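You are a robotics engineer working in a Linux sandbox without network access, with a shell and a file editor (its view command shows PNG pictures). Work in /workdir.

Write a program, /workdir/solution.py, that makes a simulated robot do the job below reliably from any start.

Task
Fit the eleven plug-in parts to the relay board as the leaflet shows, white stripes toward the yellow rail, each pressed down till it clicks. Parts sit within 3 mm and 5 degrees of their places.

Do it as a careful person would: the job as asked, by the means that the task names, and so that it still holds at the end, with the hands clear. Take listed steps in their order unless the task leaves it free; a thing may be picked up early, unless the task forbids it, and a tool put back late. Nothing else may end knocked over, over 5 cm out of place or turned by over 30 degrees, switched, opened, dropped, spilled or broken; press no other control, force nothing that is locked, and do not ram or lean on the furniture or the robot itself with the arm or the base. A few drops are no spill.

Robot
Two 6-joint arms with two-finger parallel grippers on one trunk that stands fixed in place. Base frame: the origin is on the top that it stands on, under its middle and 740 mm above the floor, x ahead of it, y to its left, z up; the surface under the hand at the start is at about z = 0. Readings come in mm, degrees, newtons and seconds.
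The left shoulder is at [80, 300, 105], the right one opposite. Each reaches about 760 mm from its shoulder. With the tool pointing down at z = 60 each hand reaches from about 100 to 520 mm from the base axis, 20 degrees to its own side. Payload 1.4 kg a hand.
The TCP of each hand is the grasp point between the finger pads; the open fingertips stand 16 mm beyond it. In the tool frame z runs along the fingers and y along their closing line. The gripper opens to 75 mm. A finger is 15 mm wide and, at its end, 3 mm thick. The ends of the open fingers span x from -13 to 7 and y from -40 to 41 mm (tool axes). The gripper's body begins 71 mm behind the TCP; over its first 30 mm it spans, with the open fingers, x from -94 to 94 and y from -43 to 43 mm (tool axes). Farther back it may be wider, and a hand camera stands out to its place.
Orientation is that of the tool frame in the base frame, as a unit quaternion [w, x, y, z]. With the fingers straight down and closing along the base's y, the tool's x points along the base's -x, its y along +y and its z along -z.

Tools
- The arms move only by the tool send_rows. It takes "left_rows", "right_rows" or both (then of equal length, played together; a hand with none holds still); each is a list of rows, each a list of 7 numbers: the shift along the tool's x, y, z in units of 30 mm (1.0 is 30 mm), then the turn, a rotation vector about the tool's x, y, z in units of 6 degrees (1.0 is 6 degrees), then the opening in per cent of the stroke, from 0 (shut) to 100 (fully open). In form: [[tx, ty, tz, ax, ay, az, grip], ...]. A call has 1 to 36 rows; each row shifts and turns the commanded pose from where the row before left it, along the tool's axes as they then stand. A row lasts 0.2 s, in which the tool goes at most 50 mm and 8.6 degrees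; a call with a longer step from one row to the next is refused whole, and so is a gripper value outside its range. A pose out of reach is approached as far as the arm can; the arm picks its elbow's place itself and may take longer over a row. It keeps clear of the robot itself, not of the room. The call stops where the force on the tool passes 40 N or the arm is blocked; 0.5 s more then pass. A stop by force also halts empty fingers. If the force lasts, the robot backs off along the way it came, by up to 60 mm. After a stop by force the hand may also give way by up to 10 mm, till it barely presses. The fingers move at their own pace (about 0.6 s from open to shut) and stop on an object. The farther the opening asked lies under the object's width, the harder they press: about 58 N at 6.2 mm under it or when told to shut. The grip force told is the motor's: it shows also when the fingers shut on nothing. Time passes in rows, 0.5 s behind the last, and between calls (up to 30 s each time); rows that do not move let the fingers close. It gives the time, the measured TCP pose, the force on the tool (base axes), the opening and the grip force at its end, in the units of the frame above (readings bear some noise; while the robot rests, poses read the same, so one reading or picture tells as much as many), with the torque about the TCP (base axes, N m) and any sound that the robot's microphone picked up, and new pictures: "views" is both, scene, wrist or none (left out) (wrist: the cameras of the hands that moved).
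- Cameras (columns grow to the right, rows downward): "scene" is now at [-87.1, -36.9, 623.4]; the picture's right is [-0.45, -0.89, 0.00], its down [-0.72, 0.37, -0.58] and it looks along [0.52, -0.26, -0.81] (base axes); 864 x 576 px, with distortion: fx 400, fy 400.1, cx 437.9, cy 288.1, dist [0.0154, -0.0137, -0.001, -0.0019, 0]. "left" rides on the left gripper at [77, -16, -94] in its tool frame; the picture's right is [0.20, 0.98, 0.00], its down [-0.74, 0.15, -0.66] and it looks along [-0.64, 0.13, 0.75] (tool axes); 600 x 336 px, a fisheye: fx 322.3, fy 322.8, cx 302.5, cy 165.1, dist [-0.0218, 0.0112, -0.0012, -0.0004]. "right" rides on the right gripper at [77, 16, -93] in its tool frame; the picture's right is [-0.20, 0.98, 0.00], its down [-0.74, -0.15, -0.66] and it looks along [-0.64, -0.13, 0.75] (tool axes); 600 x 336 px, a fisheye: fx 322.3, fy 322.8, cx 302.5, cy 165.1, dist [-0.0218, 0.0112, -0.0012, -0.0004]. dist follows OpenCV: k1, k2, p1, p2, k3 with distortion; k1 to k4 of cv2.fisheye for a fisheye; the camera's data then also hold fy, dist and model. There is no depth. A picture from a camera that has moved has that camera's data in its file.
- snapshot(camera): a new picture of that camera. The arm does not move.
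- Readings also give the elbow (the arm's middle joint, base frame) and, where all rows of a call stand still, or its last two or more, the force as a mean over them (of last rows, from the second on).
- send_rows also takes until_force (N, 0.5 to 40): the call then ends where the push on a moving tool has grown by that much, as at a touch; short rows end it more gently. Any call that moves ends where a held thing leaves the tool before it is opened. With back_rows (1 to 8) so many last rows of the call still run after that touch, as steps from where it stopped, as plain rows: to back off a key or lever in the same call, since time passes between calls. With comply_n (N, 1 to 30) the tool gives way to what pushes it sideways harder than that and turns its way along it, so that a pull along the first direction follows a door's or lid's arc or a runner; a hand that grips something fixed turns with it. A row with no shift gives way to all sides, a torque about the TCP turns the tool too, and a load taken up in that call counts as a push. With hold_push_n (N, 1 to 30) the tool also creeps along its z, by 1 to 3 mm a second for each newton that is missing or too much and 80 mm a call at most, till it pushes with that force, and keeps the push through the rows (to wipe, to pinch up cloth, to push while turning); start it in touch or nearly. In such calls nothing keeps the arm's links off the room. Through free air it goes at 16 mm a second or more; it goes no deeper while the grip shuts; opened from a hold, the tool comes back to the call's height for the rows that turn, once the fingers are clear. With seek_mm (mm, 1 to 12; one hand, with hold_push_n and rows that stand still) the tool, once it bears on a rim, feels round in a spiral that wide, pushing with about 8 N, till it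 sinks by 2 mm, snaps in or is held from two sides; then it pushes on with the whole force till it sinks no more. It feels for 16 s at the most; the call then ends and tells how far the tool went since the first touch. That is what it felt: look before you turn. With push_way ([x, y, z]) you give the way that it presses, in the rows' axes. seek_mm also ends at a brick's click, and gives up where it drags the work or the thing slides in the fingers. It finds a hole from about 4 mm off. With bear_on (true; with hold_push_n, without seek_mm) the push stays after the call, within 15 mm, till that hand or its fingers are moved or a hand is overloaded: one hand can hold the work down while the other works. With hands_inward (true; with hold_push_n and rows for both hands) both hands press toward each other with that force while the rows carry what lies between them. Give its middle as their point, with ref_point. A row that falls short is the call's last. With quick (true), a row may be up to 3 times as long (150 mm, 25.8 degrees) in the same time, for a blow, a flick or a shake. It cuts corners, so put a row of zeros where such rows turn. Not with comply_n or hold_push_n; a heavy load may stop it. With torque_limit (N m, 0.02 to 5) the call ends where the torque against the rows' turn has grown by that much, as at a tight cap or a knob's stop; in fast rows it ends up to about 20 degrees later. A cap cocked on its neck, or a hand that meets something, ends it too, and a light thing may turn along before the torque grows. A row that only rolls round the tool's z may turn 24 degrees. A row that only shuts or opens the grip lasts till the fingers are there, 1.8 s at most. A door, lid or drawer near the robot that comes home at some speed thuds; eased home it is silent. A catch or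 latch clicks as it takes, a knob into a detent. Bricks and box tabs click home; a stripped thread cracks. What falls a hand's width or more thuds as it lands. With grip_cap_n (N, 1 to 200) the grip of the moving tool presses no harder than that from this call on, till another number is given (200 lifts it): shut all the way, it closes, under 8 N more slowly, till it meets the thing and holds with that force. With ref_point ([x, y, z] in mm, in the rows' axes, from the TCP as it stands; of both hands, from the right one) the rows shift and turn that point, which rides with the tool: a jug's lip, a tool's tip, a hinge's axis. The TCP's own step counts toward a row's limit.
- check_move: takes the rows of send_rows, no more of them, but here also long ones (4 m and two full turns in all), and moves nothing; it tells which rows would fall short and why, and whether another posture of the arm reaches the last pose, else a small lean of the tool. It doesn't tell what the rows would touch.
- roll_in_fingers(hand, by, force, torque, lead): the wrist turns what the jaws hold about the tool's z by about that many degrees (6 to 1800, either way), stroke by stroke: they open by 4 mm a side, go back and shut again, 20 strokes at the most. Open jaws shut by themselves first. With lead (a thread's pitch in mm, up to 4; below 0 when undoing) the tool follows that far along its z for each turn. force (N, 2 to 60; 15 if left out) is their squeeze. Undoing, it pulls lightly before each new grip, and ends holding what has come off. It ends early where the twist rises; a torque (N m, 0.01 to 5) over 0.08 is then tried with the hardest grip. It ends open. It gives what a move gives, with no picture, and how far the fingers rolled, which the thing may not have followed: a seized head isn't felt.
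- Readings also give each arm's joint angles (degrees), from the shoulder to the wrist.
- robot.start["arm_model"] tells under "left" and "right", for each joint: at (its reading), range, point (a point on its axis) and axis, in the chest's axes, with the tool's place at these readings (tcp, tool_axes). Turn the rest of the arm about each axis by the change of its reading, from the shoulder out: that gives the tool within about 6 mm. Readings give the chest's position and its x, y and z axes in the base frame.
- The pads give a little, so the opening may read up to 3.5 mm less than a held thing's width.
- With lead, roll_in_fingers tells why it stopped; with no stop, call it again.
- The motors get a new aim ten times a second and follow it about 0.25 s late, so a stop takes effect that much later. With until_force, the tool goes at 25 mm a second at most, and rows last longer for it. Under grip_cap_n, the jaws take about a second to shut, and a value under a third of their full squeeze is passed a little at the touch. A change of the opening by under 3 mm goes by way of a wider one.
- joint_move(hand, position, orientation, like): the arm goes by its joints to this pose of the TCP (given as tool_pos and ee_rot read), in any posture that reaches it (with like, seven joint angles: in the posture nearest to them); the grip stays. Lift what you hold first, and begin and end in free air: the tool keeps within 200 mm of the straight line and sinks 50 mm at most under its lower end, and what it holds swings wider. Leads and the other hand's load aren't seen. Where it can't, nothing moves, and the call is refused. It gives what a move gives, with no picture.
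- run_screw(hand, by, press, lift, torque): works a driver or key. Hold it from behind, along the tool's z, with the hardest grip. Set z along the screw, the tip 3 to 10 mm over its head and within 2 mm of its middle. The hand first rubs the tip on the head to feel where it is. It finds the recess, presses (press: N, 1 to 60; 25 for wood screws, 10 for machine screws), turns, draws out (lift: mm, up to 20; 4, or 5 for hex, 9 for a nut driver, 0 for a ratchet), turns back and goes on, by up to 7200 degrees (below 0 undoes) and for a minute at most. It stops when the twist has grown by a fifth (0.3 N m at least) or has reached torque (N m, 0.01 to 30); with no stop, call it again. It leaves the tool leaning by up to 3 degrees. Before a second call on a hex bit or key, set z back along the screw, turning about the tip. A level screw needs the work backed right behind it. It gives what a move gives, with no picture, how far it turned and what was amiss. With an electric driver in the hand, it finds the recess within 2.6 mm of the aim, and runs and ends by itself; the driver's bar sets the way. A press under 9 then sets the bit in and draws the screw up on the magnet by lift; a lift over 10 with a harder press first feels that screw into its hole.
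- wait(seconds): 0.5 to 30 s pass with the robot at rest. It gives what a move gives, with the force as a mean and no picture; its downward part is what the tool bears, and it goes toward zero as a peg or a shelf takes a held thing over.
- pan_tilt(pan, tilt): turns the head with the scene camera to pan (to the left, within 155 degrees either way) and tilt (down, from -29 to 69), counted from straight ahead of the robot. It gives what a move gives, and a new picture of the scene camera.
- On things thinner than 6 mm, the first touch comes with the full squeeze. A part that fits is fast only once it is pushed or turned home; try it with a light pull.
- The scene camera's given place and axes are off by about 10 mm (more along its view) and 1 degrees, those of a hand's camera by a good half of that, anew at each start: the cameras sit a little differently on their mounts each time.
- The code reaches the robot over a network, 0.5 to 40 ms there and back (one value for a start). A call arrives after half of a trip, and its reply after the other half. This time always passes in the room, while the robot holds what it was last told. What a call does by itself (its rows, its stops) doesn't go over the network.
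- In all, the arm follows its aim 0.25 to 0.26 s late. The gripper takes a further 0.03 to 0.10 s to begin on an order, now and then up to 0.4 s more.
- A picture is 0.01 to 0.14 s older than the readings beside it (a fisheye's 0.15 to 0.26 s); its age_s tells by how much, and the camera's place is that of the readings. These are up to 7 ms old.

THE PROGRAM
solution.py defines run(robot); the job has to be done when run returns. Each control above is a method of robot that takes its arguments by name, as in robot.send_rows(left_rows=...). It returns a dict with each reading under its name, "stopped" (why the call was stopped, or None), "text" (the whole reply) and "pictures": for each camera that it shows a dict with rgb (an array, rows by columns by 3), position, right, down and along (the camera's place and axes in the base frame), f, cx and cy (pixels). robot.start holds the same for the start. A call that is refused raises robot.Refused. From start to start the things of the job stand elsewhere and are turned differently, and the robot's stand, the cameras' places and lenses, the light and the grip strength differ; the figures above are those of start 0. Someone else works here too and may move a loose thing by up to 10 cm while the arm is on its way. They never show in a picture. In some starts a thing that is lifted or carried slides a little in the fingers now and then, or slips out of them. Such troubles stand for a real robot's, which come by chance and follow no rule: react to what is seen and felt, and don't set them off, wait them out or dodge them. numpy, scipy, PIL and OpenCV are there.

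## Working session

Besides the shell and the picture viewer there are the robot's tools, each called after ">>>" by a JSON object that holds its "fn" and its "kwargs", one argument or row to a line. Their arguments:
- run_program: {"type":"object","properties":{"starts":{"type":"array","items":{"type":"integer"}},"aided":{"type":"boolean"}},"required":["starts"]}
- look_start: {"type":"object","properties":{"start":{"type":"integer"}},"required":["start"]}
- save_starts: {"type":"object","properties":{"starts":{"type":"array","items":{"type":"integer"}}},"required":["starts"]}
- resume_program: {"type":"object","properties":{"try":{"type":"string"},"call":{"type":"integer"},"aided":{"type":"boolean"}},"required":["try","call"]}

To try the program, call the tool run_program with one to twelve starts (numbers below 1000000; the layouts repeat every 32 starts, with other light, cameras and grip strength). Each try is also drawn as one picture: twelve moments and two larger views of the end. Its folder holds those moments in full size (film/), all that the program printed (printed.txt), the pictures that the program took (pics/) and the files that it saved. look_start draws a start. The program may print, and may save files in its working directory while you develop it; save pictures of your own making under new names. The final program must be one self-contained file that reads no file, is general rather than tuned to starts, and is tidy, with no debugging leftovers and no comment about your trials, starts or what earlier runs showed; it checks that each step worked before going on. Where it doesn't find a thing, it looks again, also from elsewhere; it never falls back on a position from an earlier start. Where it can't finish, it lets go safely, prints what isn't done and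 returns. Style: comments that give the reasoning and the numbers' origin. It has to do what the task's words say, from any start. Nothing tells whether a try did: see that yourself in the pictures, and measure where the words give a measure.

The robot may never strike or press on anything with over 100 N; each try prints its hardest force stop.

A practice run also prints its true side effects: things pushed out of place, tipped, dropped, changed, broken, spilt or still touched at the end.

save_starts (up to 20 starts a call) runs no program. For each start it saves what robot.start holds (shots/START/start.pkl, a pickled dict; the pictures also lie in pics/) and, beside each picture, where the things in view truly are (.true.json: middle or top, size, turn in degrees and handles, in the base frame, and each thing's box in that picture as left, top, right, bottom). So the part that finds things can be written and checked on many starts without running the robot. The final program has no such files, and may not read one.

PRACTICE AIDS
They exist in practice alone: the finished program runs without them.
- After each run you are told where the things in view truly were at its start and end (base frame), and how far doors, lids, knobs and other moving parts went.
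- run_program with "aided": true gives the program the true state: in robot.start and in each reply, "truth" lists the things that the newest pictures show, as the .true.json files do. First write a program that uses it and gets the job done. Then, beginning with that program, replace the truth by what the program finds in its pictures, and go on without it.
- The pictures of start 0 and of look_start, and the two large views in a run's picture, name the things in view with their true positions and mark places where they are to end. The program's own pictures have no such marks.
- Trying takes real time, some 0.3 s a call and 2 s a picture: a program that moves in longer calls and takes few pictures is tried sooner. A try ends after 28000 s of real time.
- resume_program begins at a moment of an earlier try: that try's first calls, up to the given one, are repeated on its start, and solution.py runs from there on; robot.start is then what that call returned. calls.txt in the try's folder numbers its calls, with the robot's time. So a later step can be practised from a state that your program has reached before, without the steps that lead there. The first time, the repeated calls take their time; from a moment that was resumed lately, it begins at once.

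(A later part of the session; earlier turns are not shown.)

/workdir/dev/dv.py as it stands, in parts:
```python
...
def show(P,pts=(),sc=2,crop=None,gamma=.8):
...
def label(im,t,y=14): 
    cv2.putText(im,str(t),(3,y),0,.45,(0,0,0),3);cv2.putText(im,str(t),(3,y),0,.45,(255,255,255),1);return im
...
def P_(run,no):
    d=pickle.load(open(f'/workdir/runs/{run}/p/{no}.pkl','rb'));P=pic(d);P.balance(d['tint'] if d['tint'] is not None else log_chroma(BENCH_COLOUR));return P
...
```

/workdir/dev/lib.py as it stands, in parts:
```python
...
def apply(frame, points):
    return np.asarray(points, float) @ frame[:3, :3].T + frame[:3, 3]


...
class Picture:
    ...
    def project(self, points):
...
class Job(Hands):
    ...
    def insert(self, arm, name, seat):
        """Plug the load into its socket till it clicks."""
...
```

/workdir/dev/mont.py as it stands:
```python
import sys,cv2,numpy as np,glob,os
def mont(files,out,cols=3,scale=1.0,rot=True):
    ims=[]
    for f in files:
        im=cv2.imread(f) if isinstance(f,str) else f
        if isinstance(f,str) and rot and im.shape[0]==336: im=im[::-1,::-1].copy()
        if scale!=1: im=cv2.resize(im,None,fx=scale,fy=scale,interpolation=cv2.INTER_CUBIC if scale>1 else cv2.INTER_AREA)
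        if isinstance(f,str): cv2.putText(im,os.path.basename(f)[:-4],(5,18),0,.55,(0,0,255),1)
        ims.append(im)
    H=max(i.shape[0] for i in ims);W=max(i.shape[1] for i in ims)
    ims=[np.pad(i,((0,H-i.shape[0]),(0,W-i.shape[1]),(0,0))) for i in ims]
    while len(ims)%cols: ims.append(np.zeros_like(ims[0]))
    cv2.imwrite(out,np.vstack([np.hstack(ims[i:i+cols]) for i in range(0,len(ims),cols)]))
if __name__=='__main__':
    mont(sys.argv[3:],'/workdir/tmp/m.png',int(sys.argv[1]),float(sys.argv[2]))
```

```bash
cd /workdir; cat src/30_picture.py src/72_rough.py
```

```text
# --------------------------------------------------------------------------- pictures

# Brightness, red against green and yellow against blue, weighted to like noise.
OPPONENT = np.array([[1 / 3, 1 / 3, 1 / 3], [0.9, -0.9, 0], [0.375, 0.375, -0.75]], np.float32)


def log_chroma(rgb):
    logs = np.log(np.asarray(rgb, np.float32) + 4)
    return np.stack([logs[..., 0] - logs[..., 1], logs[..., 2] - logs[..., 1]], -1)


class Picture:
    """A picture with its lens and its camera's pose; `fingers` are the bodies that hide it."""

    def __init__(self, data, arm=None):
        self.raw = data["rgb"]
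        self.size = np.array(self.raw.shape[1::-1])
        self.fisheye = data["model"] == "fisheye"
        self.focal = np.array([data["f"], data["fy"]])
        self.centre = np.array([data["cx"], data["cy"]])
        self.distortion = np.array(data["dist"], float)
        axes = np.array([data["right"], data["down"], data["along"]]).T
        self.pose = self.told = pose(Rotation.from_matrix(axes).as_matrix(), data["position"])
        self.camera, self.fingers = "scene", []
        if arm:
            self.camera, self.read, self.causes = arm.hand, arm.read, arm.causes(arm.read)
            self.finger_shape = finger_shape(round(arm.width, 1))

    @property
    def eye(self):
        return self.pose[:3, 3]

    def project(self, points):
        local = (np.asarray(points, float) - self.eye) @ self.pose[:3, :3]
        k = self.distortion
        if self.fisheye:
            radius = np.hypot(local[..., 0], local[..., 1]) + 1e-9
            angle = np.arctan2(radius, local[..., 2])
            a2 = angle * angle
            bent = angle * (1 + a2 * (k[0] + a2 * (k[1] + a2 * (k[2] + a2 * k[3]))))
            return local[..., :2] * (bent / radius)[..., None] * self.focal + self.centre
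        x, y = np.moveaxis(local[..., :2] / np.maximum(local[..., 2:], 1e-3), -1, 0)
        r2 = np.minimum(x * x + y * y, 3)
        gain = 1 + r2 * (k[0] + r2 * (k[1] + r2 * k[4]))
        flat = np.stack([x * gain + 2 * k[2] * x * y + k[3] * (r2 + 2 * x * x),
                         y * gain + 2 * k[3] * x * y + k[2] * (r2 + 2 * y * y)], -1)
        return flat * self.focal + self.centre

    def rays(self, pixels):
        pixels = np.asarray(pixels, float)
        matrix = np.array([[self.focal[0], 0, self.centre[0]],
                           [0, self.focal[1], self.centre[1]], [0, 0, 1]])
        undistort = cv2.fisheye.undistortPoints if self.fisheye else cv2.undistortPoints
        flat = undistort(np.ascontiguousarray(pixels.reshape(-1, 1, 2)), matrix, self.distortion)
        local = unit(np.c_[flat[:, 0], np.ones(len(flat))])
        return (local @ self.pose[:3, :3].T).reshape(*pixels.shape[:-1], 3)

    def on_level(self, pixels, z):
        rays = self.rays(pixels)
        return self.eye + rays * ((z - self.eye[2]) / np.minimum(rays[..., 2:], -1e-3))

    def shows(self, pixels, margin=0):
        return ((pixels >= margin) & (pixels <= self.size - 1 - margin)).all(-1)

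    @staticmethod
    def sample(image, pixels, method=cv2.INTER_LINEAR):
        """Values of an image at an (n, m, 2) array of pixels."""
        return cv2.remap(image, pixels.astype(np.float32), None, method,
                         borderMode=cv2.BORDER_REPLICATE)

    def bench_tint(self, points):
        """The commonest chroma at these points, most of which are on bare bench."""
        pixels = self.project(points[:, None])
        colours = self.sample(self.raw, pixels)[self.shows(pixels)]
        chroma = log_chroma(colours[colours.mean(1) > 65])
        # Colour casts move the bench by up to 0.2; the pink blocks and the board lie farther.
        chroma = chroma[np.abs(chroma - log_chroma(BENCH_COLOUR)).max(1) < 0.25]
        if len(chroma) < 30:
            return None
        tint = np.median(chroma, 0)
        for radius in (0.1, 0.05, 0.03):
            distance = np.linalg.norm(chroma - tint, axis=1)
            tint = np.median(chroma[distance <= max(radius, distance.min())], 0)
        return tint

    def balance(self, tint):
        """Scale the colours so that the bench gets BENCH_COLOUR. A camera keeps its tint, but
        sets its exposure anew for each picture."""
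        few = self.raw[::4, ::4].reshape(-1, 3)
        bench = few[(np.linalg.norm(log_chroma(few) - tint, axis=1) < 0.05) & (few[:, 1] > 50)]
        level = np.percentile(bench[:, 1], 60) if len(bench) > 150 else 150.0
        seen = (level + 4) * np.exp([tint[0], 0, tint[1]]) - 4
        self.rgb = self.raw * (BENCH_COLOUR / seen).astype(np.float32)
        self.features = cv2.GaussianBlur(self.rgb @ OPPONENT.T, (0, 0), 0.6)


# ------------------------------------------------------------- fitting shapes to edges

def glare_on(picture, bodies, material):
    """The colour of the first body's top, if a lamp that is mirrored in it has washed it out."""
    shape, frame = bodies[0]
    points = apply(frame, 0.4 * shape.middle + 0.6 * shape.edge_points[::4])
    _, body, met, normal = cast(bodies, picture.eye, unit(points - picture.eye))
    points = points[(body == 0) & (met == MATERIAL[material]) & (normal[:, 2] > 0.8)]
    if len(points) < 6:
        return None
    seen = np.median(picture.sample(picture.rgb, picture.project(points[None]))[0], 0)
    washed = seen.min() / seen.max() > min(MATERIALS[material]) / max(MATERIALS[material]) + 0.15
    # The processor's top is mostly heat sink and stripe, which are pale in any light.
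    return seen if washed and material != "purple" and likeness(seen, "bench") < 0.5 else None


class Edges:
    """The edges of a body that a picture should show, with the step in colour across each."""

    def __init__(self, picture, shape, frame, others=(), outline_only=False, glossy=None):
        self.picture = picture
        bodies = [(shape, frame), *others, *picture.fingers]
        eye, pixel = picture.eye, 1 / picture.focal[0]
        points, ways = apply(frame, shape.edge_points), shape.edge_ways @ frame[:3, :3].T
        depth, rays = np.linalg.norm(points - eye, axis=1), unit(points - eye)
        across = np.cross(rays, ways)
        keep = np.flatnonzero(picture.shows(picture.project(points), 4)
                              & (np.linalg.norm(across, axis=1) > 0.25)
                              & (rays @ picture.pose[:3, 2] > 0.3))
        keep = keep[cast(bodies, eye, rays[keep])[0] > depth[keep] - 0.5]
        across = unit(across)

        def beside(offsets):
            fan = np.vstack([rays[keep] + across[keep] * (pixel * d) for d in offsets])
            return [a.reshape(len(offsets), len(keep), *a.shape[1:]) for a in cast(bodies, eye, fan)]

        # A true edge has different surfaces on its two sides, the nearer one being the body's.
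        reach, body, material, normal = beside((-0.1, 0.1))
        own = np.where(reach[0] < reach[1], body[0], body[1]) == 0
        differs = material[0] != material[1]
        if not outline_only:
            differs |= ((normal[0] * normal[1]).sum(1) < 0.8) | (np.abs(reach[0] - reach[1]) > 3)
        keep = keep[own & differs & (np.abs(reach.min(0) - depth[keep]) < 0.5)]
        # It can be measured if both sides stay even for 2.5 pixels and no finger is near.
        _, body, material, normal = beside((-2.5, -1, 1, 2.5, -4, 4))
        colour = shaded(material, normal)
        glare = glare_on(picture, bodies, glossy) if glossy else None
        if glare is not None:
            colour[(body == 0) & (material == MATERIAL[glossy]) & (normal[..., 2] > 0.8)] = glare
        colour = colour @ OPPONENT.T
        step = (colour[2] + colour[3] - colour[1] - colour[0]) / 2
        size = np.linalg.norm(step, axis=1)
        uneven = (np.linalg.norm(colour[0] - colour[1], axis=1)
                  + np.linalg.norm(colour[2] - colour[3], axis=1))
        good = (uneven < 0.5 * size + 1) & (size > 6) & ~(body > len(others)).any(0)
        self.index, self.step = keep[good], step[good]
        self.crease = (material[1] == material[2])[good]
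        self.local = shape.edge_points[self.index]
        points = points[self.index]
        pixels = picture.project(points)
        along = unit(picture.project(points + 0.2 * ways[self.index]) - pixels)
        self.normals = np.c_[-along[:, 1], along[:, 0]]
        outward = picture.project(points + 0.2 * across[self.index]) - pixels
        self.normals *= np.sign((outward * self.normals).sum(1))[:, None]

    def match(self, frame, reach):
        """Find each edge within `reach` pixels of where the pose puts it, and weigh the find."""
        pixels = self.picture.project(apply(frame, self.local))
        self.found, self.weight = pixels, np.zeros(len(pixels))
        if not len(pixels):
            return
        offsets = np.arange(-reach - 1.5, reach + 1.51, 0.5)
        line = pixels[:, None] + offsets[:, None] * self.normals[:, None]
        along = (self.normals[:, ::-1] * [1, -1])[:, None]
        profile = sum(Picture.sample(self.picture.features, line + d * along, cv2.INTER_CUBIC)
                      for d in (-1.2, 0, 1.2)) / 3
        slope, offsets = profile[:, 4:] - profile[:, :-4], offsets[2:-2]
        size = np.linalg.norm(self.step, axis=1)
        rise = np.einsum("ijk,ik->ij", slope, unit(self.step))
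        # Which of two faces of one material is the brighter depends on the lamps.
        rise = np.where(self.crease[:, None], np.maximum(rise, -0.5 * rise), rise)
        score = rise * np.clip(rise / (np.linalg.norm(slope, axis=2) + 1e-6), 0, 1) ** 2
        inner = score[:, 1:-1]
        peaks = np.where((inner >= score[:, :-2]) & (inner > score[:, 2:]), inner, 0)
        merit = np.minimum(peaks / (0.45 * size[:, None]), 1) + 1e-4 * peaks
        best = (merit * np.exp(-0.7 * (offsets[1:-1] / reach) ** 2)).argmax(1)
        rows = np.arange(len(best))
        before, top, after = (rise[rows, best + k] for k in range(3))
        vertex = np.clip(0.5 * (before - after) / np.minimum(before - 2 * top + after, -1e-6), -1, 1)
        self.found = pixels + (offsets[best + 1] + 0.5 * vertex)[:, None] * self.normals
        strength = peaks[rows, best]
        self.weight = np.clip((strength - 2) / 14, 0, 1) * np.clip(strength / (0.25 * size), 0, 1)

    def misses(self, frame):
        """How far the edges found lie from those of the pose, in pixels."""
        return ((self.found - self.picture.project(apply(frame, self.local))) * self.normals).sum(1)

    def slopes(self, frame, pivot):
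        """Pixels that each edge moves for each part of a twist about the pivot."""
        points = apply(frame, self.local)
        moved = self.picture.project(points + 0.01 * np.eye(3)[:, None])
        gradient = ((moved - self.picture.project(points)) * self.normals).sum(2).T / 0.01
        return np.c_[gradient, np.cross(points - pivot, gradient)]


class Fit:
    """The pose of a shape that agrees best with the edges in the pictures and with a prior."""

    # Neighbouring edge points share their errors, so each counts as if good to one pixel only.
    PIXEL_ERROR = 1.0

    def __init__(self, pictures, shape, start, prior, reaches, others=(), pivot=None,
                 expected=None, **options):
        expected = start if expected is None else expected
        self.pivot = apply(expected, shape.middle) if pivot is None else pivot
        self.pose, made_at = start, None
        for reach in reaches:
            moved = np.inf if made_at is None else np.abs(
                apply(self.pose, shape.corners) - apply(made_at, shape.corners)).max()
            if moved > 1.5:
                made_at = self.pose
                self.edges = [Edges(p, shape, self.pose, others, **options) for p in pictures]
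            for edges in self.edges:
                edges.match(self.pose, reach)
            weight = np.concatenate([edges.weight for edges in self.edges])
            miss = np.concatenate([edges.misses(self.pose) for edges in self.edges])
            slopes = np.vstack([edges.slopes(self.pose, self.pivot) for edges in self.edges])
            pull = prior @ twist_between(self.pose, expected, self.pivot)
            twist = np.zeros(6)
            for scale in (0.6, 0.4, 0.25, 0.2, 0.2):
                trust = weight / (1 + ((miss - slopes @ twist) / (scale * reach + 0.5)) ** 2) ** 2
                weighted = slopes.T * (trust / self.PIXEL_ERROR ** 2)
                self.information = weighted @ slopes
                twist = np.linalg.solve(self.information + prior, weighted @ miss + pull)
            self.pose = twisted(self.pose, twist, self.pivot)
        self.pull = weighted @ (miss - slopes @ twist)
        close = weight * np.exp(-0.5 * ((miss - slopes @ twist) / 0.8) ** 2)
        due = np.concatenate([np.where(edges.crease, 0.3, 1) for edges in self.edges])
        self.matched = (close * due).sum()
        self.share = self.matched / max(due.sum(), 1)


# ---------------------------------------------------------------- parts that lie awkwardly

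FINE_ATTITUDES = np.array([attitude(pitch, tilt, 0) for pitch in np.arange(-45, 83, 2.5) for tilt in np.arange(-45, 46, 7.5)]
                          )[:, None] @ np.array([about_z(spin) for spin in range(-110, 111, 5)])


def attitudes_at(room, point, slack):
    """Tool axes in which the arm can bring its fingertips to within `slack` mm of a point, with
    the rest of the hand clear of things; first, in a random order, those that need least slack."""
    arm, axes = room.arm, about_z(heading_of(point - room.arm.base)) @ FINE_ATTITUDES.reshape(-1, 3, 3)
    tools = np.tile(np.eye(4), (len(axes), 1, 1))
    tools[:, :3, :3], needs = axes, np.full(len(axes), np.inf)
    for short in np.linspace(slack, min(slack, 0), 4):
        tools[:, :3, 3] = point - (FINGERTIP + short) * axes[..., 2]
        needs[arm.spare(arm.postures_for(tools)) > 3] = short
    axes, tools, needs = (array[needs < np.inf] for array in (axes, tools, needs))
    free = gaps(room.blocks, carried(tools, room.palm), room.palm[:, 3] + room.PALM_MARGIN, 1).min(1)
    needs = np.maximum(needs, -free)
    order = np.argsort(needs + np.random.default_rng(0).uniform(0, 4, len(needs)))
    return axes[order[needs[order] <= max(slack, 0)]]


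def rough_grasps(room, part):
    """Grasps that are only good for fetching a part: on any two opposite faces, and up to 35
    degrees askew. Gives (cost, tool pose, room that the part needs between the fingers)."""
    arm, shape, kind = room.arm, part.shape, part.kind
    body = np.vstack([points for material, points in shape.solids if material == kind.colour])
    bulk = grid_in(shape.low, shape.high, 3)
    bulk = np.vstack([bulk[shape.distance(bulk) < 0.5], shape.hull])
    steps = np.array(list(itertools.product(np.arange(-14, 14.1, 2), [0], np.arange(-16, 13, 1.5))))
    tools, widths, costs = [], [], []
    attitudes = attitudes_at(room, part.middle, 14)
    lines = attitudes[..., 1]
    for axes in attitudes[(np.abs(lines @ part.pose[:3, :3]).max(1) > 0.81) & (np.abs(lines[:, 2]) < 0.7)][:400]:
        closing = np.abs(axes[:, 1] @ part.pose[:3, :3])
        across = closing.argmax()
        tool = pose(axes, part.middle - FINGERTIP * axes[:, 2])
        to_tool, covered = inverse(tool) @ part.pose, []
        for end in (shape.low, shape.high):
            low, high = np.where(np.arange(3) == across, end, [body.min(0) + 1, body.max(0) - 1])
            x, _, z = np.moveaxis(apply(to_tool, grid_in(low, high, 2)) - steps[:, None], -1, 0)
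            covered.append(4 * ((np.abs(x + 0.6) < 6) & (z < FINGERTIP - 1.5) & (z > -10)).sum(1))
        area = np.minimum(*covered)
        x, y, z = np.moveaxis(apply(to_tool, bulk) - steps[area > 18, None], -1, 0)
        passed = (z < FINGERTIP + 1) & (x < 8) & (x > -9 - 0.85 * np.maximum(14 - z, 0))
        near, far = np.where(passed, y, 99).min(1), np.where(passed, y, -99).max(1)
        places = steps[area > 18] + np.outer((near + far) / 2, [0, 1, 0])
        tools += [shifted(tool, axes @ place) for place in places]
        widths += list(2 * np.ceil((far - near) / 2))
        costs += list(16 / np.sqrt(area[area > 18]) + 12 * (1 - closing[across]) + (across == 2))
    if not tools:
        return []
    tools, widths, costs = np.array(tools), np.array(widths), np.array(costs)
    tips = np.array([carried(tools, np.array([(x, 0, FINGERTIP)]))[:, 0, 2] for x in (-6.6, 5.4)]).min(0)
    keep = np.flatnonzero((tips - np.abs(tools[:, 2, 1]) * (widths / 2 + 4) > 0.5) & (widths < STROKE - 8)
                          & (arm.spare(arm.postures_for(tools)) > 3))
    keep = np.random.default_rng(0).permutation(keep)[:15000]
    costs = costs[keep] + hold_costs(room, tools[keep], widths[keep], 1.5)
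    return [(costs[i], tools[keep[i]], widths[keep[i]]) for i in np.argsort(costs)[:300] if costs[i] < np.inf]


def drag_points(part, shift):
    """Points on a part's top at which fingertips can draw it along a shift, and their merits."""
    eye = part.middle + 900 * UP
    rays = unit(part.middle + grid_in((-24, -24, 0), (24, 24, 0), 2) - eye)
    depth, body, _, normal = cast([part.body], eye, rays)
    points = eye + rays * depth[:, None]
    on_top = (body == 0) & (normal[:, 2] > 0.7)
    if on_top.any():
        on_top &= points[:, 2] > np.percentile(points[on_top, 2], 60) - (4 if part.resting else 12)
    inset = cv2.distanceTransform(on_top.reshape(25, 25).astype(np.uint8), cv2.DIST_L2, 3).ravel() * 2
    points, inset = points[inset > 3], inset[inset > 3]
    # The bench's friction (about 0.6) slants the line of the force. Where that line meets the
    # bench beyond the part's feet, the part tips over instead of sliding.
    corners = apply(part.pose, part.shape.hull)
    level = corners[:, 2].min()
    feet = corners[corners[:, 2] < level + 1.5, None] + grid_in((-0.2, -0.2, 0), (0.2, 0.2, 0), 1)
    sides = ConvexHull(feet.reshape(-1, 3)[:, :2]).equations
    met = points[:, :2] + 0.6 * (points[:, 2:] - level) * unit(shift)[:2]
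    beyond = (met @ sides[:, :2].T + sides[:, 2]).max(1)
    return points, np.minimum(inset, 6) - np.clip(beyond + 5, 0, 9) - 0.15 * np.linalg.norm(met - part.middle[:2], axis=1)


def drag_shifts(room, part):
    """Shifts along the bench that a part has room for, the most useful first: away from what
    stands around it, and to between 230 and 600 mm from the arm's base."""
    outline = shape_spheres(part.shape, shifted(part.pose, 1.5 * UP))[:, :3]
    blocks = [block for block in room.blocks[:-1] if block.distance(part.middle * [1, 1, 0] + outline[:, 2].min() * UP)
              > 1.6 or block.distance(part.middle) < 0]
    found = []
    for heading in range(0, 360, 15):
        way = about_z(heading)[:, 0]
        steadiness = drag_points(part, way)[1].max(initial=-20)
        for length in (30, 45, 65):
            free = gaps(blocks, outline + np.linspace(0, length, 8)[:, None, None] * way, 0, 20).min(1)
            reach = np.linalg.norm((part.middle + length * way - room.arm.base)[:2])
            if free[1:].min() > min(free[0], 2) - 0.2:
                merit = free[-1] + 3 * steadiness - 0.6 * max(reach - 600, 230 - reach, 0) - 0.05 * length
                found.append((merit, heading, length, length * way))
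    return [entry[-1] for entry in sorted(found, reverse=True)]


def first_touch(axes, overhang=0):
    """From the TCP to where shut fingers in these attitudes meet a level face, or an edge that
    their tips reach over."""
    corners = axes @ np.array([(x, y, FINGERTIP - 1 - overhang) for x in (-6.6, 5.4) for y in (-2.9, 2.9)]).T
    weights = np.exp(-corners[:, 2:] / 0.7)
    return (corners * weights).sum(2) / weights.sum(2)


def drag_touches(room, part, shift):
    """Costs and tool poses in which the shut fingers can draw a part along a shift: with their
    tips on its top, or reaching 7 mm over its far edge."""
    points, merit = drag_points(part, shift)
    if not len(points):
        return []
    way, offsets = unit(shift), points - part.middle
    farthest = np.argmin(offsets @ way + 99 * (np.abs(np.cross(offsets, way)[:, 2]) > 5))
    edge = part.middle + (offsets[farthest] @ way - 3) * way + offsets[farthest, 2] * UP
    good = merit > merit.max() - 5
    tools, costs = [], []
    for places, flaws, overhang in ((points[good], merit.max() - merit[good], 0), (edge[None], np.zeros(1), 7)):
        axes = attitudes_at(room, places.mean(0), 6 - overhang)
        axes = axes[(axes[:, 2, 0] < 0.15 - 0.9 * axes[:, 2, 2]) & (axes[:, 2, 0] > -0.9)]
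        axes = axes[axes[..., 2] @ way < -0.6] if overhang else axes
        axes = axes[:min(8000 // len(places), 1500)]
        touches = first_touch(axes, overhang)
        tools += [pose(rotation, place - touch) for place in places for rotation, touch in zip(axes, touches)]
        # Tips that lean by more than 45 degrees skid on the heavier parts.
        skidding = (axes[:, 2, 2] > -0.7) * (not overhang) * np.prod(part.shape.high - part.shape.low) / 5000
        costs += list((0.5 * flaws[:, None] + skidding).ravel())
    tools = np.array(tools).reshape(-1, 4, 4)
    # The hand follows the part down if that gives way, a tall one more than a flat one.
    sinking = min(0.2 * edge[2], 5)
    for move in (0 * UP, shift / 2 - 0.6 * sinking * UP, shift - sinking * UP):
        costs = costs + hold_costs(room, pose(position=move) @ tools, 0.0, 0, steepest=0.1) / 3
    return [(costs[i], tools[i]) for i in np.argsort(costs)[:40] if costs[i] < np.inf]
```

```bash
cd /workdir; cat src/44_survey.py src/50_find.py; cat dev/build.py dev/ed.py
```

```text
# ------------------------------------------------------------------------ calibration

class Thing:
    """Something whose pose is known to within `doubt` mm. `resting` things stand flat, at their
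    present height."""

    def __init__(self, kind, shape, frame, resting=True, doubt=0.0):
        self.kind, self.shape, self.resting, self.doubt = kind, shape, resting, doubt
        self.pose = self.first_pose = frame

    @property
    def middle(self):
        return apply(self.pose, self.shape.middle)

    @property
    def body(self):
        return self.shape, self.pose

    def block(self):
        """Its place is in doubt, but not its height."""
        sideways = self.doubt * np.sqrt(1 - np.minimum(self.pose[2, :3] ** 2, 1))
        return Block(self.pose, self.shape.low - sideways, self.shape.high + sideways)

    def prior(self, shift, angle, height, tilt):
        """Stiffness of the pose; `height` and `tilt` count for a resting thing only."""
        if self.resting:
            return stiffness([shift, shift, height], [tilt, tilt, angle])
        return stiffness(shift, angle)


def lever(arm_length):
    """Turns a twist about one point into the twist about a point this far from it."""
    matrix = np.eye(6)
    matrix[:3, 3:] = np.cross(np.eye(3), arm_length).T
    return matrix


class Survey:
    """Finds the joints' errors, the cameras' true mounts and the things' poses that together
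    explain all pictures best (least squares). It gets better with every thing looked at."""

    # What is left unexplained in a camera's pose, in mm and degrees.
    UNEXPLAINED = np.linalg.inv(stiffness(0.4, 0.1))
    # All poses are reckoned from where the board was first seen, on a level bench. Against
    # that the whole robot may be off by centimetres and lean by a degree; its three columns
    # agree among themselves far better.
    STANDS = np.linalg.inv(np.kron(np.ones((3, 3)), np.linalg.inv(stiffness([25, 25, 5], [0.8, 1.2, 3])))
                           + np.kron(np.eye(3), np.linalg.inv(stiffness(1, [0.15, 0.15, 0.01]))))

    def __init__(self, arms):
        self.arms, self.sightings, self.weighed = arms, [], 0
        # For each camera: the twist of its mount, in its own axes.
        self.mounts = {name: np.zeros(6) for name in ("left", "right", "scene")}
        # And the twist of what carries it (an arm or the neck) against the level bench.
        self.stands = {name: np.zeros(6) for name in self.mounts}

    def mount(self, camera):
        drawn = drawn_mount(camera) if camera in self.arms else np.eye(4)
        return drawn @ pose(turn(self.mounts[camera][3:]), self.mounts[camera][:3])

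    def place(self, picture):
        """Give a picture the pose that the calibration now tells for it."""
        if picture.camera not in self.arms:
            picture.pose = twisted(picture.told, self.stands["scene"], np.zeros(3)) @ self.mount("scene")
            return
        arm = self.arms[picture.camera]
        picture.tool, picture.joints, picture.axes = arm.chain(picture.read + (arm.errors * picture.causes).sum(0))
        picture.pose = picture.tool @ self.mount(picture.camera)
        picture.fingers = [(picture.finger_shape, picture.tool)]

    def add(self, picture, fit, thing=None):
        """Note a fit in one picture, in the camera's axes. Without a thing it is of the fingers."""
        axes = np.kron(np.eye(2), picture.pose[:3, :3])
        information, pull = axes.T @ fit.information @ axes, axes.T @ fit.pull
        pivot = apply(inverse(picture.pose), fit.pivot)
        spread = lever(pivot) @ self.UNEXPLAINED @ lever(pivot).T
        softening = np.linalg.inv(np.eye(6) + information @ spread)
        view = copy.copy(picture)
        view.raw = view.rgb = view.features = None
        self.sightings.append((view, thing, inverse(picture.pose) @ fit.pose, pivot,
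                               softening @ information, softening @ pull))

    def solve(self, pictures, wary=False):
        """Improve all unknowns, and place these pictures anew. Unless `wary`, the newest
        sightings are believed however far they are from what was thought."""
        self.weighed = len(self.sightings) if wary else self.weighed
        things = list(dict.fromkeys(thing for _, thing, *_ in self.sightings if thing))
        mount_at = {name: 6 * i for i, name in enumerate(self.mounts)}
        stand_at = {name: 18 + 6 * i for i, name in enumerate(self.stands)}
        arm_at = {name: 36 + 18 * i for i, name in enumerate(self.arms)}
        thing_at = {thing: 72 + 6 * i for i, thing in enumerate(things)}
        # The task gives the cameras' errors: 10 mm and 1 degree, about half that on a hand.
        priors = block_diag(
            *[stiffness([4, 4, 7], 0.5)] * 2, stiffness([10, 10, 20], 1), self.STANDS,
            *[np.diag(ERROR_SPREADS.ravel() ** -2)] * 2,
            *[stiffness(0.1, 0.05) if thing.shape is BOARD else thing.prior(100, 30, 0.25, 0.6) for thing in things])
        for _ in range(2 if wary else 3):
            now = np.concatenate(
                [*self.mounts.values(), *self.stands.values()]
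                + [(arm.errors - USUAL_ERRORS).ravel() for arm in self.arms.values()]
                + [twist_between(t.first_pose, t.pose, t.middle) for t in things])
            matrix, vector = priors.copy(), -priors @ now
            self.strains = []
            for picture, thing, relative, pivot, information, pull in self.sightings:
                self.place(picture)
                columns = [mount_at[picture.camera] + np.arange(6)]
                slopes = [-lever(pivot)]
                if thing:
                    to_camera = np.kron(np.eye(2), picture.pose[:3, :3].T)
                    point = apply(picture.pose, pivot)
                    columns += [thing_at[thing] + np.arange(6), stand_at[picture.camera] + np.arange(6)]
                    slopes += [to_camera @ lever(point - thing.middle), -to_camera @ lever(point)]
                    if picture.camera in self.arms:
                        swings = np.c_[np.cross(picture.axes, point - picture.joints), picture.axes]
                        columns.append(arm_at[picture.camera] + np.arange(18))
                        slopes += [-to_camera @ np.radians(swings.T) * cause for cause in picture.causes]
                predicted = inverse(picture.pose) @ (thing.pose if thing else picture.tool)
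                miss = twist_between(predicted, relative, pivot)
                columns, slopes = np.concatenate(columns), np.hstack(slopes)
                # A fit that has gone wrong disagrees with all the others, and is weighed down.
                self.strains.append(miss @ information @ miss)
                trust = 1 / (1 + self.strains[-1] / 40) if len(self.strains) <= self.weighed else 1
                matrix[np.ix_(columns, columns)] += trust * slopes.T @ information @ slopes
                vector[columns] += trust * slopes.T @ (information @ miss + pull)
            step = np.linalg.solve(matrix, vector)
            for name, at in mount_at.items():
                self.mounts[name] = self.mounts[name] + step[at:at + 6]
            for name, at in stand_at.items():
                self.stands[name] = self.stands[name] + step[at:at + 6]
            for name, at in arm_at.items():
                self.arms[name].stand = twisted(np.eye(4), self.stands[name], np.zeros(3))
                self.arms[name].errors = self.arms[name].errors + step[at:at + 18].reshape(3, 6)
            for thing, at in thing_at.items():
                thing.pose = twisted(thing.pose, step[at:at + 6], thing.middle)
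        self.weighed = len(self.sightings)
        for picture in pictures:
            self.place(picture)

# ------------------------------------------------------------------ finding the fixtures

def ramp(value, low, high):
    return np.clip((value - low) / (high - low), 0, 1)


def band(value, low, high, soft):
    return ramp(np.minimum(value - low, high - value), -soft, soft)


# Ranges of log(red / green) and of log(blue / green), and the least green value.
TINTS = {"pcb": ((-3, -0.42), (-3, -0.2), 0), "rail": ((-0.03, 0.38), (-3, -0.55), 0),
         "pink": ((0.17, 0.5), (-0.08, 0.12), 35), "beige": ((0.02, 0.35), (-0.4, -0.09), 40),
         "bench": ((-0.22, -0.07), (-0.02, 0.14), 42), "paper": ((-0.04, 0.12), (-0.2, 0.0), 100),
         "sign": ((-3, -0.6), (0.25, 3), 0), "white": ((-0.12, 0.16), (-0.25, 0.03), 120),
         "orange": ((0.3, 0.65), (-3, -0.35), 0), "yellow": ((0.0, 0.3), (-3, -0.55), 30),
         "red": ((0.6, 3), (-0.35, 0.1), 0), "purple": ((0.08, 0.7), (0.26, 3), 0),
         "blue": ((-0.7, -0.28), (0.16, 0.5), 25), "green": ((-3, -0.36), (-0.65, -0.19), 0),
         "black": ((-0.1, 0.16), (-0.16, 0.1), -20)}


def likeness(rgb, material):
    """From 0 to 1: how much each pixel looks like the material, in light or shade."""
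    red, green, blue = np.moveaxis(np.log(np.maximum(rgb, 0) + 12), -1, 0)
    reds, blues, darkest = TINTS[material]
    bright = ramp(-rgb[..., 1], -85, -62) if material == "black" else ramp(rgb[..., 1] - darkest, -15, 15)
    return band(red - green, *reds, 0.03) * band(blue - green, *blues, 0.03) * bright


def loose_likeness(rgb, colour, on_block=0.0):
    """Where a lamp is mirrored in a part, its colour is washed out to half or less. Red then
    looks like the kitting blocks' pink, which tells nothing where a block is behind it."""
    lifted = np.maximum(rgb, 0) + 12
    grey, pink = lifted.mean(-1, keepdims=True), likeness(rgb, "pink")
    pale = np.maximum(likeness(grey * (lifted / grey) ** 2.2 - 12, colour) * (colour != "black"), pink * (colour == "red"))
    return np.maximum(likeness(rgb, colour), 0.6 * pale * (1 - likeness(rgb, "bench")) * (1 - on_block * pink))


def lay_template(picture, patches, low, high, yaws, cell):
    """Score a flat pattern at every place between the corners `low` and `high` and at every
    yaw. A patch is (material, z, weight, rectangles). Gives the scores, xs and ys."""
    half = int(max(np.hypot(max(map(abs, xs)), max(map(abs, ys)))
                   for *_, rectangles in patches for xs, ys in rectangles) / cell) + 1
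    xs, ys = (np.arange(a - half * cell, b + half * cell + 1e-6, cell) for a, b in zip(low, high))
    grid = np.stack(np.meshgrid(xs, ys, indexing="ij"), -1)
    maps = []
    for material, z, _, _ in patches:
        points = np.dstack([grid, np.full(grid.shape[:2], z)])
        pixels = picture.project(points)
        seen = picture.shows(pixels)
        if picture.fingers:
            rays = unit(points - picture.eye).reshape(-1, 3)
            seen &= cast(picture.fingers, picture.eye, rays)[1].reshape(seen.shape) < 0
        likely = likeness(Picture.sample(picture.rgb, pixels), material)
        maps.append(np.where(seen, likely - 0.3, 0).astype(np.float32))
    local = np.stack(np.meshgrid(*[np.arange(-half, half + 1) * cell] * 2, indexing="ij"), -1)
    scores = []
    for yaw in yaws:
        x, y = np.moveaxis(local @ about_z(yaw)[:2, :2], -1, 0)
        score = 0
        for (_, _, weight, rectangles), seen in zip(patches, maps):
            mask = sum(ramp(np.minimum(x - xa, xb - x), -cell / 2, cell / 2)
                       * ramp(np.minimum(y - ya, yb - y), -cell / 2, cell / 2)
                       for (xa, xb), (ya, yb) in rectangles).astype(np.float32)
            score = score + weight * cv2.matchTemplate(seen, mask / mask.sum(), cv2.TM_CCORR)
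        scores.append(score)
    return np.array(scores), xs[half:-half], ys[half:-half]


def best_laid(scores, xs, ys, yaws):
    turned, i, j = np.unravel_index(scores.argmax(), scores.shape)
    return pose(about_z(yaws[turned]), (xs[i], ys[j], 0)), scores.max()


def border(wide, deep, width):
    """Four rectangles that frame one of the given half sizes."""
    return [((-wide, wide), (deep, deep + width)), ((-wide, wide), (-deep - width, -deep)),
            ((wide, wide + width), (-deep, deep)), ((-wide - width, -wide), (-deep, deep))]


def socket_patches(material):
    return [(span(x, wide), span(y, deep))
            for x, y, wide, deep, _, made_of in SOCKETS.values() if made_of == material]


BOARD_PATTERN = [("pcb", PCB_TOP, 1.5, [((-125, 125), (-78, 78))]),
                 ("pcb", PCB_TOP, -1.0, border(128, 82, 14)),
                 ("rail", PCB_TOP, 0.6, [((-125, 125), (-88, -78))]),
                 ("black", PCB_TOP + 8, 0.5, socket_patches("black")),
                 ("beige", PCB_TOP + 8, 0.4, socket_patches("beige"))]
# The leaflet's card leans back by 0.47 mm for each mm of height.
LEAFLET_PATTERN = [("paper", 8, 1.0, [((-210, 210), (-98, -88))]),
                   ("bench", 0, 0.6, [((-210, 210), (-122, -102))]),
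                   ("paper", 0, -1.0, [((-210, 210), (-122, -102))]),
                   ("paper", 30, 0.4, [((-210, -190), (-95, -70)), ((190, 210), (-95, -70))]),
                   ("paper", 30, -0.4, [((-235, -215), (-100, -80)), ((215, 235), (-100, -80))])]
# What is neither pink nor bench, such as an arm in front of the block, counts for nothing.
BLOCK_PATTERN = [("pink", 12, 1.0, [((-85, 85), (-70, 70))]), ("bench", 12, -1.0, [((-85, 85), (-70, 70))]),
                 ("pink", 12, -0.6, border(88, 73, 10)), ("bench", 12, 0.6, border(88, 73, 10))]


def find_pattern(picture, pattern, middle, reach, yaws):
    """Where the pattern fits best within `reach` of a point: coarsely first, then finely."""
    frame, _ = best_laid(*lay_template(picture, pattern, middle[:2] - reach, middle[:2] + reach, yaws, 8), yaws)
    near, yaws = frame[:2, 3], heading_of(frame[:, 0]) + np.arange(-4, 4.1, 1)
    return best_laid(*lay_template(picture, pattern, near - 12, near + 12, yaws, 3), yaws)


def wall_distance(picture, board):
    """How far behind the board's middle the blue strip at the foot of the wall stands, or None."""
    rows, columns = np.nonzero(likeness(picture.rgb[::2, ::2], "sign") > 0.9)
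    depths = apply(inverse(board), picture.on_level(2.0 * np.c_[columns, rows], 0))[:, 1] if len(rows) else rows
    counts, limits = np.histogram(depths, np.arange(150, 800, 5))
    # A blue relay gives a few dozen such pixels, the strip hundreds, over 100 mm of depth.
    strip = np.flatnonzero((np.convolve(counts > 3, np.ones(12), "valid") == 12))
    return limits[strip[0]] if len(strip) else None


def fit_fingers(picture):
    """Shift the fingers' outline till it is dark inside and bright outside, then fit its edges."""
    shape, frame = picture.fingers.pop()
    edges = Edges(picture, shape, frame, outline_only=True)
    dark = cv2.GaussianBlur(ramp(-picture.rgb.max(2), -105, -80), (0, 0), 3)
    inward = 5 * edges.normals[::2] * -np.sign(edges.step[::2, :1])
    steps = np.arange(-15, 15.1, 2.5)
    shifts = np.array(list(itertools.product(steps, steps, 2 * steps))) @ picture.pose[:3, :3].T
    pixels = picture.project(apply(frame, edges.local[::2]) + shifts[:, None])
    contrast = picture.sample(dark, pixels + inward) - picture.sample(dark, pixels - inward)
    start = shifted(frame, shifts[(contrast * picture.shows(pixels)).sum(1).argmax()])
    fit = Fit([picture], shape, start, stiffness(8, 0.7), (10, 7, 5, 3, 2, 2), pivot=picture.eye,
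              outline_only=True)
    picture.fingers.append((shape, frame))
    return fit
import sys,glob
src=''.join(open(f).read() for f in sorted(glob.glob('/workdir/src/*.py')))
open('/workdir/dev/lib.py','w').write(src)
if len(sys.argv)>1:
    open('/workdir/solution.py','w').write(src+''.join('\n\n'+open('/workdir/dev/'+f).read() for f in sys.argv[1:] if f!='final'))
import re,glob
def rep(f,a,b,n=1):
    p=glob.glob(f'/workdir/src/{f}*.py')[0];s=open(p).read()
    assert s.count(a)>=1,(f,'missing',a[:70])
    assert n==0 or s.count(a)==n,(f,s.count(a),a[:70])
    open(p,'w').write(s.replace(a,b))
def between(f,start,end,b):
    "replace from start up to (not including) end"
    p=glob.glob(f'/workdir/src/{f}*.py')[0];s=open(p).read()
    assert s.count(start)==1,(f,s.count(start),start)
    i=s.index(start);j=len(s) if end is None else s.index(end,i+len(start))
    open(p,'w').write(s[:i]+b+s[j:])
```

```bash
cd /workdir; grep -H -B4 -A3 "slipped out" runs/0[23]*/log.txt | grep -v "PRINT\|^--" | cut -c6-210 | head -120
```

```text
021_start18/log.txt-calibrated left 5 pic 67 [2. 2. 4. 4. 4.] [ 5.1  8.2 -3.4  0.1 -0.9 -2.6] [ 1.1  2.2 -1.1  3.5 -1.8  2.6]
021_start18/log.txt-  recheck 68 [-1.9 -2.  -0.6 -0.6 -0.4 -0.2] 0.88/0.43/1240 processor module [ 106.5 -122.2   12.4] yaw -126 tilt 179 | true processor [108.0, -120.0, 13.0] -126.0 180
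021_start18/log.txt-  picked 258 left rough width 39.9 of 42.0 [ 0.1  0.  22.5] [ 0. -0.  1.]
021_start18/log.txt-   ! 259 {'stopped': '10 (left hand): the held thing left the tool; the commanded pose is now the meas', 'heard': 'thud'}
021_start18/log.txt: X 259 68 put_aside the processor module has slipped out 0.88/0.43/1240
021_start18/log.txt-inspect 70 purple [175.4 -20.   12. ] -> None
021_start18/log.txt-look round 73 red(207,145) pur(-84,-124) ora(357,7) ora(300,-131) gre(181,-119) blu(314,-275) blu(446,-442) yel(626,-209) gre(761,-425) 2 0
021_start18/log.txt-inspect 75 purple [ -85. -124.   12.] -> processor module [-103.6 -140.2   13.1] yaw -150 tilt 1 | true processor [-104.0, -140.0, 13.0] -150.0 0
021_start18/log.txt-inspect 111 yellow [ 261.3 -414.9    5.8] -> yellow fuse [ 266.9 -414.8    4.3] yaw -161 tilt 88 | true yellow fu [267.0, -415.0, 5.0] -161.0 88
021_start18/log.txt-  recheck 112 [ 0.6  0.2  0.9 -1.1 -0.  -0. ] 0.86/0.89/654 yellow fuse [ 267.5 -414.5    5.2] yaw -161 tilt 89 | true yellow fu [267.0, -415.0, 5.0] -161.0 88
021_start18/log.txt-  picked 495 right rough width 28.0 of 32.0 [1.1 0.2 8.8] [ 0.1 -0.7 -0.7]
021_start18/log.txt-   ! 496 {'stopped': '16 (right hand): the held thing left the tool; the commanded pose is now the mea', 'heard': 'thud'}
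021_start18/log.txt: X 496 112 put_aside the yellow fuse has slipped out 0.86/0.89/654
021_start18/log.txt-inspect 114 yellow [ 323.9 -448.7   12. ] -> yellow fuse [ 418.4 -488.2    4.3] yaw -157 tilt 88 | true yellow fu [419.0, -488.0, 5.0] -158.0 88
021_start18/log.txt-inspect 116 blue [ 452.4 -437.2   12. ] -> blue relay [ 453.4 -433.4   18.8] yaw 152 tilt 1 | true blue rela [452.0, -433.0, 19.0] 151.0 0
021_start18/log.txt-  recheck 117 [ 1.3  0.5  1.  -0.5 -0.2  0.4] 0.90/0.62/832 yellow fuse [ 419.8 -487.7    5.1] yaw -157 tilt 89 | true yellow fu [419.0, -488.0, 5.0] -158.0 88
021_start18/log.txt-inspect 142 yellow [ 106.  -115.     5.2] -> yellow fuse [ 103.8 -120.1    4.7] yaw -56 tilt 88 | true yellow fu [104.0, -120.0, 5.0] 124.0 88
021_start18/log.txt-  recheck 143 [-0.1  0.2  0.1  0.1 -0.1  0.5] 0.83/0.71/602 yellow fuse [ 103.8 -120.     4.7] yaw -55 tilt 87 | true yellow fu [104.0, -120.0, 5.0] 124.0 88
021_start18/log.txt-  picked 705 right rough width 29.9 of 32.0 [-0.2  0.  24.4] [0.1 0.8 0.6]
021_start18/log.txt-   ! 706 {'stopped': '32 (right hand): the held thing left the tool; the commanded pose is now the mea'}
021_start18/log.txt: X 706 143 put_aside the yellow fuse has slipped out 0.83/0.71/602
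021_start18/log.txt-inspect 145 yellow [ 108.4 -108.2   12. ] -> yellow fuse [ 116.8 -115.3    4.7] yaw -93 tilt 88 | true yellow fu [116.0, -115.0, 5.0] -93.0 88
021_start18/log.txt-  recheck 146 [-1.9  0.2  0.5 -0.  -1.3 -0.2] 0.92/0.94/686 yellow fuse [ 115.  -115.2    5.2] yaw -94 tilt 89 | true yellow fu [116.0, -115.0, 5.0] -93.0 88
021_start18/log.txt-  picked 725 left rough width 29.4 of 32.0 [-0.3  0.2 17.2] [-0.  -0.7 -0.7]
021_start26/log.txt-  aside 752 [ 118.2 -140.     9.5]
021_start26/log.txt-inspect 153 green [ 118.2 -140.     9.5] -> 6-way terminal block [ 102.6 -123.6    7.5] yaw -69 tilt 90 | true six-way t [102.0, -123.0, 8.0] -69.0 90
021_start26/log.txt-  recheck 154 [-0.   0.1  0.1  0.2 -0.2  0.4] 0.99/0.35/997 6-way terminal block [ 102.6 -123.5    7.6] yaw -69 tilt 90 | true six-way t [102.0, -123.0, 8.0] -69.0 90
021_start26/log.txt-   ! 767 {'stopped': '4 (left hand): the held thing left the tool; the commanded pose is now the measu'}
021_start26/log.txt: X 767 154 pick the 6-way terminal block has slipped out 0.99/0.35/997
021_start26/log.txt-inspect 156 green [ 118.3 -138.7   12. ] -> 6-way terminal block [ 122.1 -120.5    7.5] yaw -60 tilt 90 | true six-way t [121.0, -120.0, 8.0] -60.0 90
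021_start26/log.txt-  recheck 157 [-1.3 -0.4  1.   0.  -0.1 -0.2] 0.54/0.45/495 6-way terminal block [ 120.8 -120.9    8.5] yaw -60 tilt 91 | true six-way t [121.0, -120.0, 8.0] -60.0 90
021_start26/log.txt-  picked 787 left rough width 29.8 of 32.0 [ 0.2 -3.4 22.5] [ 0.  -0.8  0.6]
021_start26/log.txt-inspect 198 green [ 107.8 -142.8    5.1] -> 6-way terminal block [  91.5 -128.8    7.5] yaw 125 tilt 90 | true six-way t [91.0, -129.0, 8.0] 125.0 90
021_start26/log.txt-  recheck 199 [-0.2 -0.4  0.1  0.1 -0.   0.1] 0.99/0.49/1014 6-way terminal block [  91.3 -129.2    7.6] yaw 125 tilt 90 | true six-way t [91.0, -129.0, 8.0] 125.0 90
021_start26/log.txt-  picked 1034 left rough width 29.6 of 34.0 [ 0.2 -4.  14. ] [ 0.  -1.  -0.3]
021_start26/log.txt-   ! 1035 {'stopped': '8 (left hand): the held thing left the tool; the commanded pose is now the measu'}
021_start26/log.txt: X 1035 199 put_aside the 6-way terminal block has slipped out 0.99/0.49/1014
021_start26/log.txt-inspect 201 green [ 109.6 -142.    12. ] -> 6-way terminal block [ 133.3 -135.7    7.6] yaw 100 tilt 90 | true six-way t [133.0, -135.0, 8.0] 99.0 90
021_start26/log.txt-  recheck 202 [-0.4  0.   0.4 -0.1 -0.3 -0.6] 0.95/0.72/1029 6-way terminal block [ 132.9 -135.7    7.9] yaw 99 tilt 90 | true six-way t [133.0, -135.0, 8.0] 99.0 90
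021_start26/log.txt-  picked 1052 right  width 29.4 of 30.0 [ 0.   3.  20.6] [0.  1.  0.3]
027_start15/log.txt-  recheck 139 [ 1.   1.3 -0.5  0.4 -0.1  0.3] 0.65/0.70/777 blue relay [ 280.7 -364.    12.9] yaw -29 tilt 91 | true blue rela [279.0, -366.0, 14.0] -30.0 90
027_start15/log.txt-  picked 723 right  width 20.0 of 20.6 [ -0.  -10.   20.2] [-0.  -0.7 -0.7]
027_start15/log.txt-  load 140 True [-0.2 -0.  -0.8  0.1  1.2 -0. ] 1.00/0.88/933 1.00/0.89/931
027_start15/log.txt-   ! 726 {'stopped': '30 (right hand): the held thing left the tool; the commanded pose is now the mea'}
027_start15/log.txt: X 726 140 set_down the blue relay has slipped out 1.00/0.89/931
027_start15/log.txt-inspect 142 blue [ 263.5 -452.5   12. ] -> None
027_start15/log.txt-look round 145 blu(348,-335) gre(656,-212) gre(668,-251) 2 0
027_start15/log.txt-inspect 149 blue [ 349.  -335.5   12. ] -> blue relay [ 344.5 -349.1   13.1] yaw -148 tilt 90 | true blue rela [343.0, -348.0, 14.0] -148.0 90
033_start18/log.txt-inspect 75 yellow [ 609.9 -160.3    4.3] -> yellow fuse [ 615.  -157.8    4.3] yaw -9 tilt 88 | true yellow fu [614.0, -158.0, 5.0] 171.0 88
033_start18/log.txt-  recheck 76 [-0.9 -0.3  0.9 -0.1 -0.2 -0.1] 0.94/0.82/731 yellow fuse [ 614.2 -158.1    5.2] yaw -9 tilt 88 | true yellow fu [614.0, -158.0, 5.0] 171.0 88
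033_start18/log.txt-  picked 380 right rough width 26.8 of 30.0 [-4.7 -0.4 14.2] [0.5 0.9 0. ]
033_start18/log.txt-   ! 381 {'stopped': '17 (right hand): the held thing left the tool; the commanded pose is now the mea', 'heard': 'thud'}
033_start18/log.txt: X 381 76 put_aside the yellow fuse has slipped out 0.94/0.82/731
033_start18/log.txt-inspect 78 yellow [ 422.1 -490.5   12. ] -> yellow fuse [ 454.1 -504.2    4.3] yaw -35 tilt 88 | true yellow fu [454.0, -503.0, 5.0] 145.0 88
033_start18/log.txt-inspect 80 blue [ 452.1 -442.1   12. ] -> blue relay [ 452.9 -433.4   18.9] yaw 152 tilt 1 | true blue rela [452.0, -433.0, 19.0] 151.0 0
033_start18/log.txt-  recheck 81 [ 0.3  0.6  1.1  0.3  0.1 -0.3] 0.60/0.55/557 yellow fuse [ 454.5 -503.6    5.4] yaw -35 tilt 87 | true yellow fu [454.0, -503.0, 5.0] 145.0 88
034_start18/log.txt-  File "solution.py", line 2585, in look_at_load
034_start18/log.txt-    self.check_grip(arm)
034_start18/log.txt-    ~~~~~~~~~~~~~~~^^^^^
034_start18/log.txt-  File "solution.py", line 1838, in check_grip
034_start18/log.txt:    raise Setback(f"the {load.kind.name} has slipped out")
034_start18/log.txt:<run_path>.Setback: the 6-way terminal block has slipped out
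034_start18/log.txt-
036_start95/log.txt-inspect 31 purple [ 694.  -382.5   12. ] -> processor module [ 728.9 -391.8   13. ] yaw -166 tilt 1 | true processor [729.0, -391.0, 13.0] -165.0 0
036_start95/log.txt-  recheck 32 [ 3.8  1.9 -0.4 -0.  -0.6  0.2] 0.94/0.69/913 processor module [ 732.6 -390.    12.5] yaw -165 tilt 1 | true processor [729.0, -391.0, 13.0] -165.0 0
036_start95/log.txt-  approach 105 short 1.7 [1.1 1.  2.2]
036_start95/log.txt-   ! 109 {'stopped': '4 (right hand): the held thing left the tool; the commanded pose is now the meas'}
036_start95/log.txt: X 109 32 pick the processor module has slipped out 0.94/0.69/913
036_start95/log.txt-inspect 37 purple [ 666.  -383.7   12. ] -> processor module [ 727.5 -433.1   12. ] yaw -125 tilt 90 | true processor [726.0, -433.0, 13.0] -125.0 90
036_start95/log.txt- X 129 38 recheck the processor module is not where it was -0.01/0.01/-5
036_start95/log.txt- X 129 38 pick the processor module is not where it was -0.01/0.01/-5
036_start95/log.txt-inspect 101 blue [205.  -13.9  12. ] -> blue relay [217.6 -12.2  19.2] yaw 139 tilt 0 | true blue rela [218.0, -12.0, 19.0] 139.0 0
036_start95/log.txt-  recheck 102 [-0.4  0.6  0.   0.5  0.5 -0.4] 0.98/0.88/1231 orange relay [267.3 -41.9  19.2] yaw 129 tilt 1 | true orange re [267.0, -42.0, 19.0] 129.0 0
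036_start95/log.txt-  picked 483 right  width 25.9 of 27.0 [-1.   0.  27.8] [ 0.  0. -1.]
036_start95/log.txt-  load 103 True [-0.7  0.   0.6 -0.2  0.6 -0. ] 0.88/0.81/1100 0.89/0.82/1101
036_start95/log.txt-inspect 109 orange [ 395.5 -224.3   12. ] -> orange relay [ 413.2 -222.3   53.5] yaw -139 tilt 109 | true orange re [413.0, -224.0, 50.0] -5.0 90
036_start95/log.txt-  recheck 110 [-0.9  0.2 -0.5  0.4 -1.4  1. ] 0.80/0.14/597 orange relay [ 412.4 -222.1   53. ] yaw -138 tilt 109 | true orange re [413.0, -224.0, 50.0] -5.0 90
036_start95/log.txt- X 515 110 pick the fingers closed to 0.5 mm, not 22.0 0.80/0.14/597
```

```bash
cd /workdir; export OMP_NUM_THREADS=1 OPENBLAS_NUM_THREADS=1; cat > tmp/g1.py <<'E'
import sys;sys.path.insert(0,'/workdir/dev')
from dv import *
ims=[]
for run in ['036_start74','036_start80','036_start89','036_start95','033_start29','033_start21']:
    n=len(glob.glob(f'runs/{run}/p/*'))
    P=P_(run,n-1);c=P.project(apply(P.board,(-40,-30,24)))
    ims.append(label(show(P,[],2,(c,125),1.0),run))
cv2.imwrite('tmp/m.png',np.vstack([np.hstack(ims[:3]),np.hstack(ims[3:])]))
E
python3 tmp/g1.py
```

```text
(no output)
```

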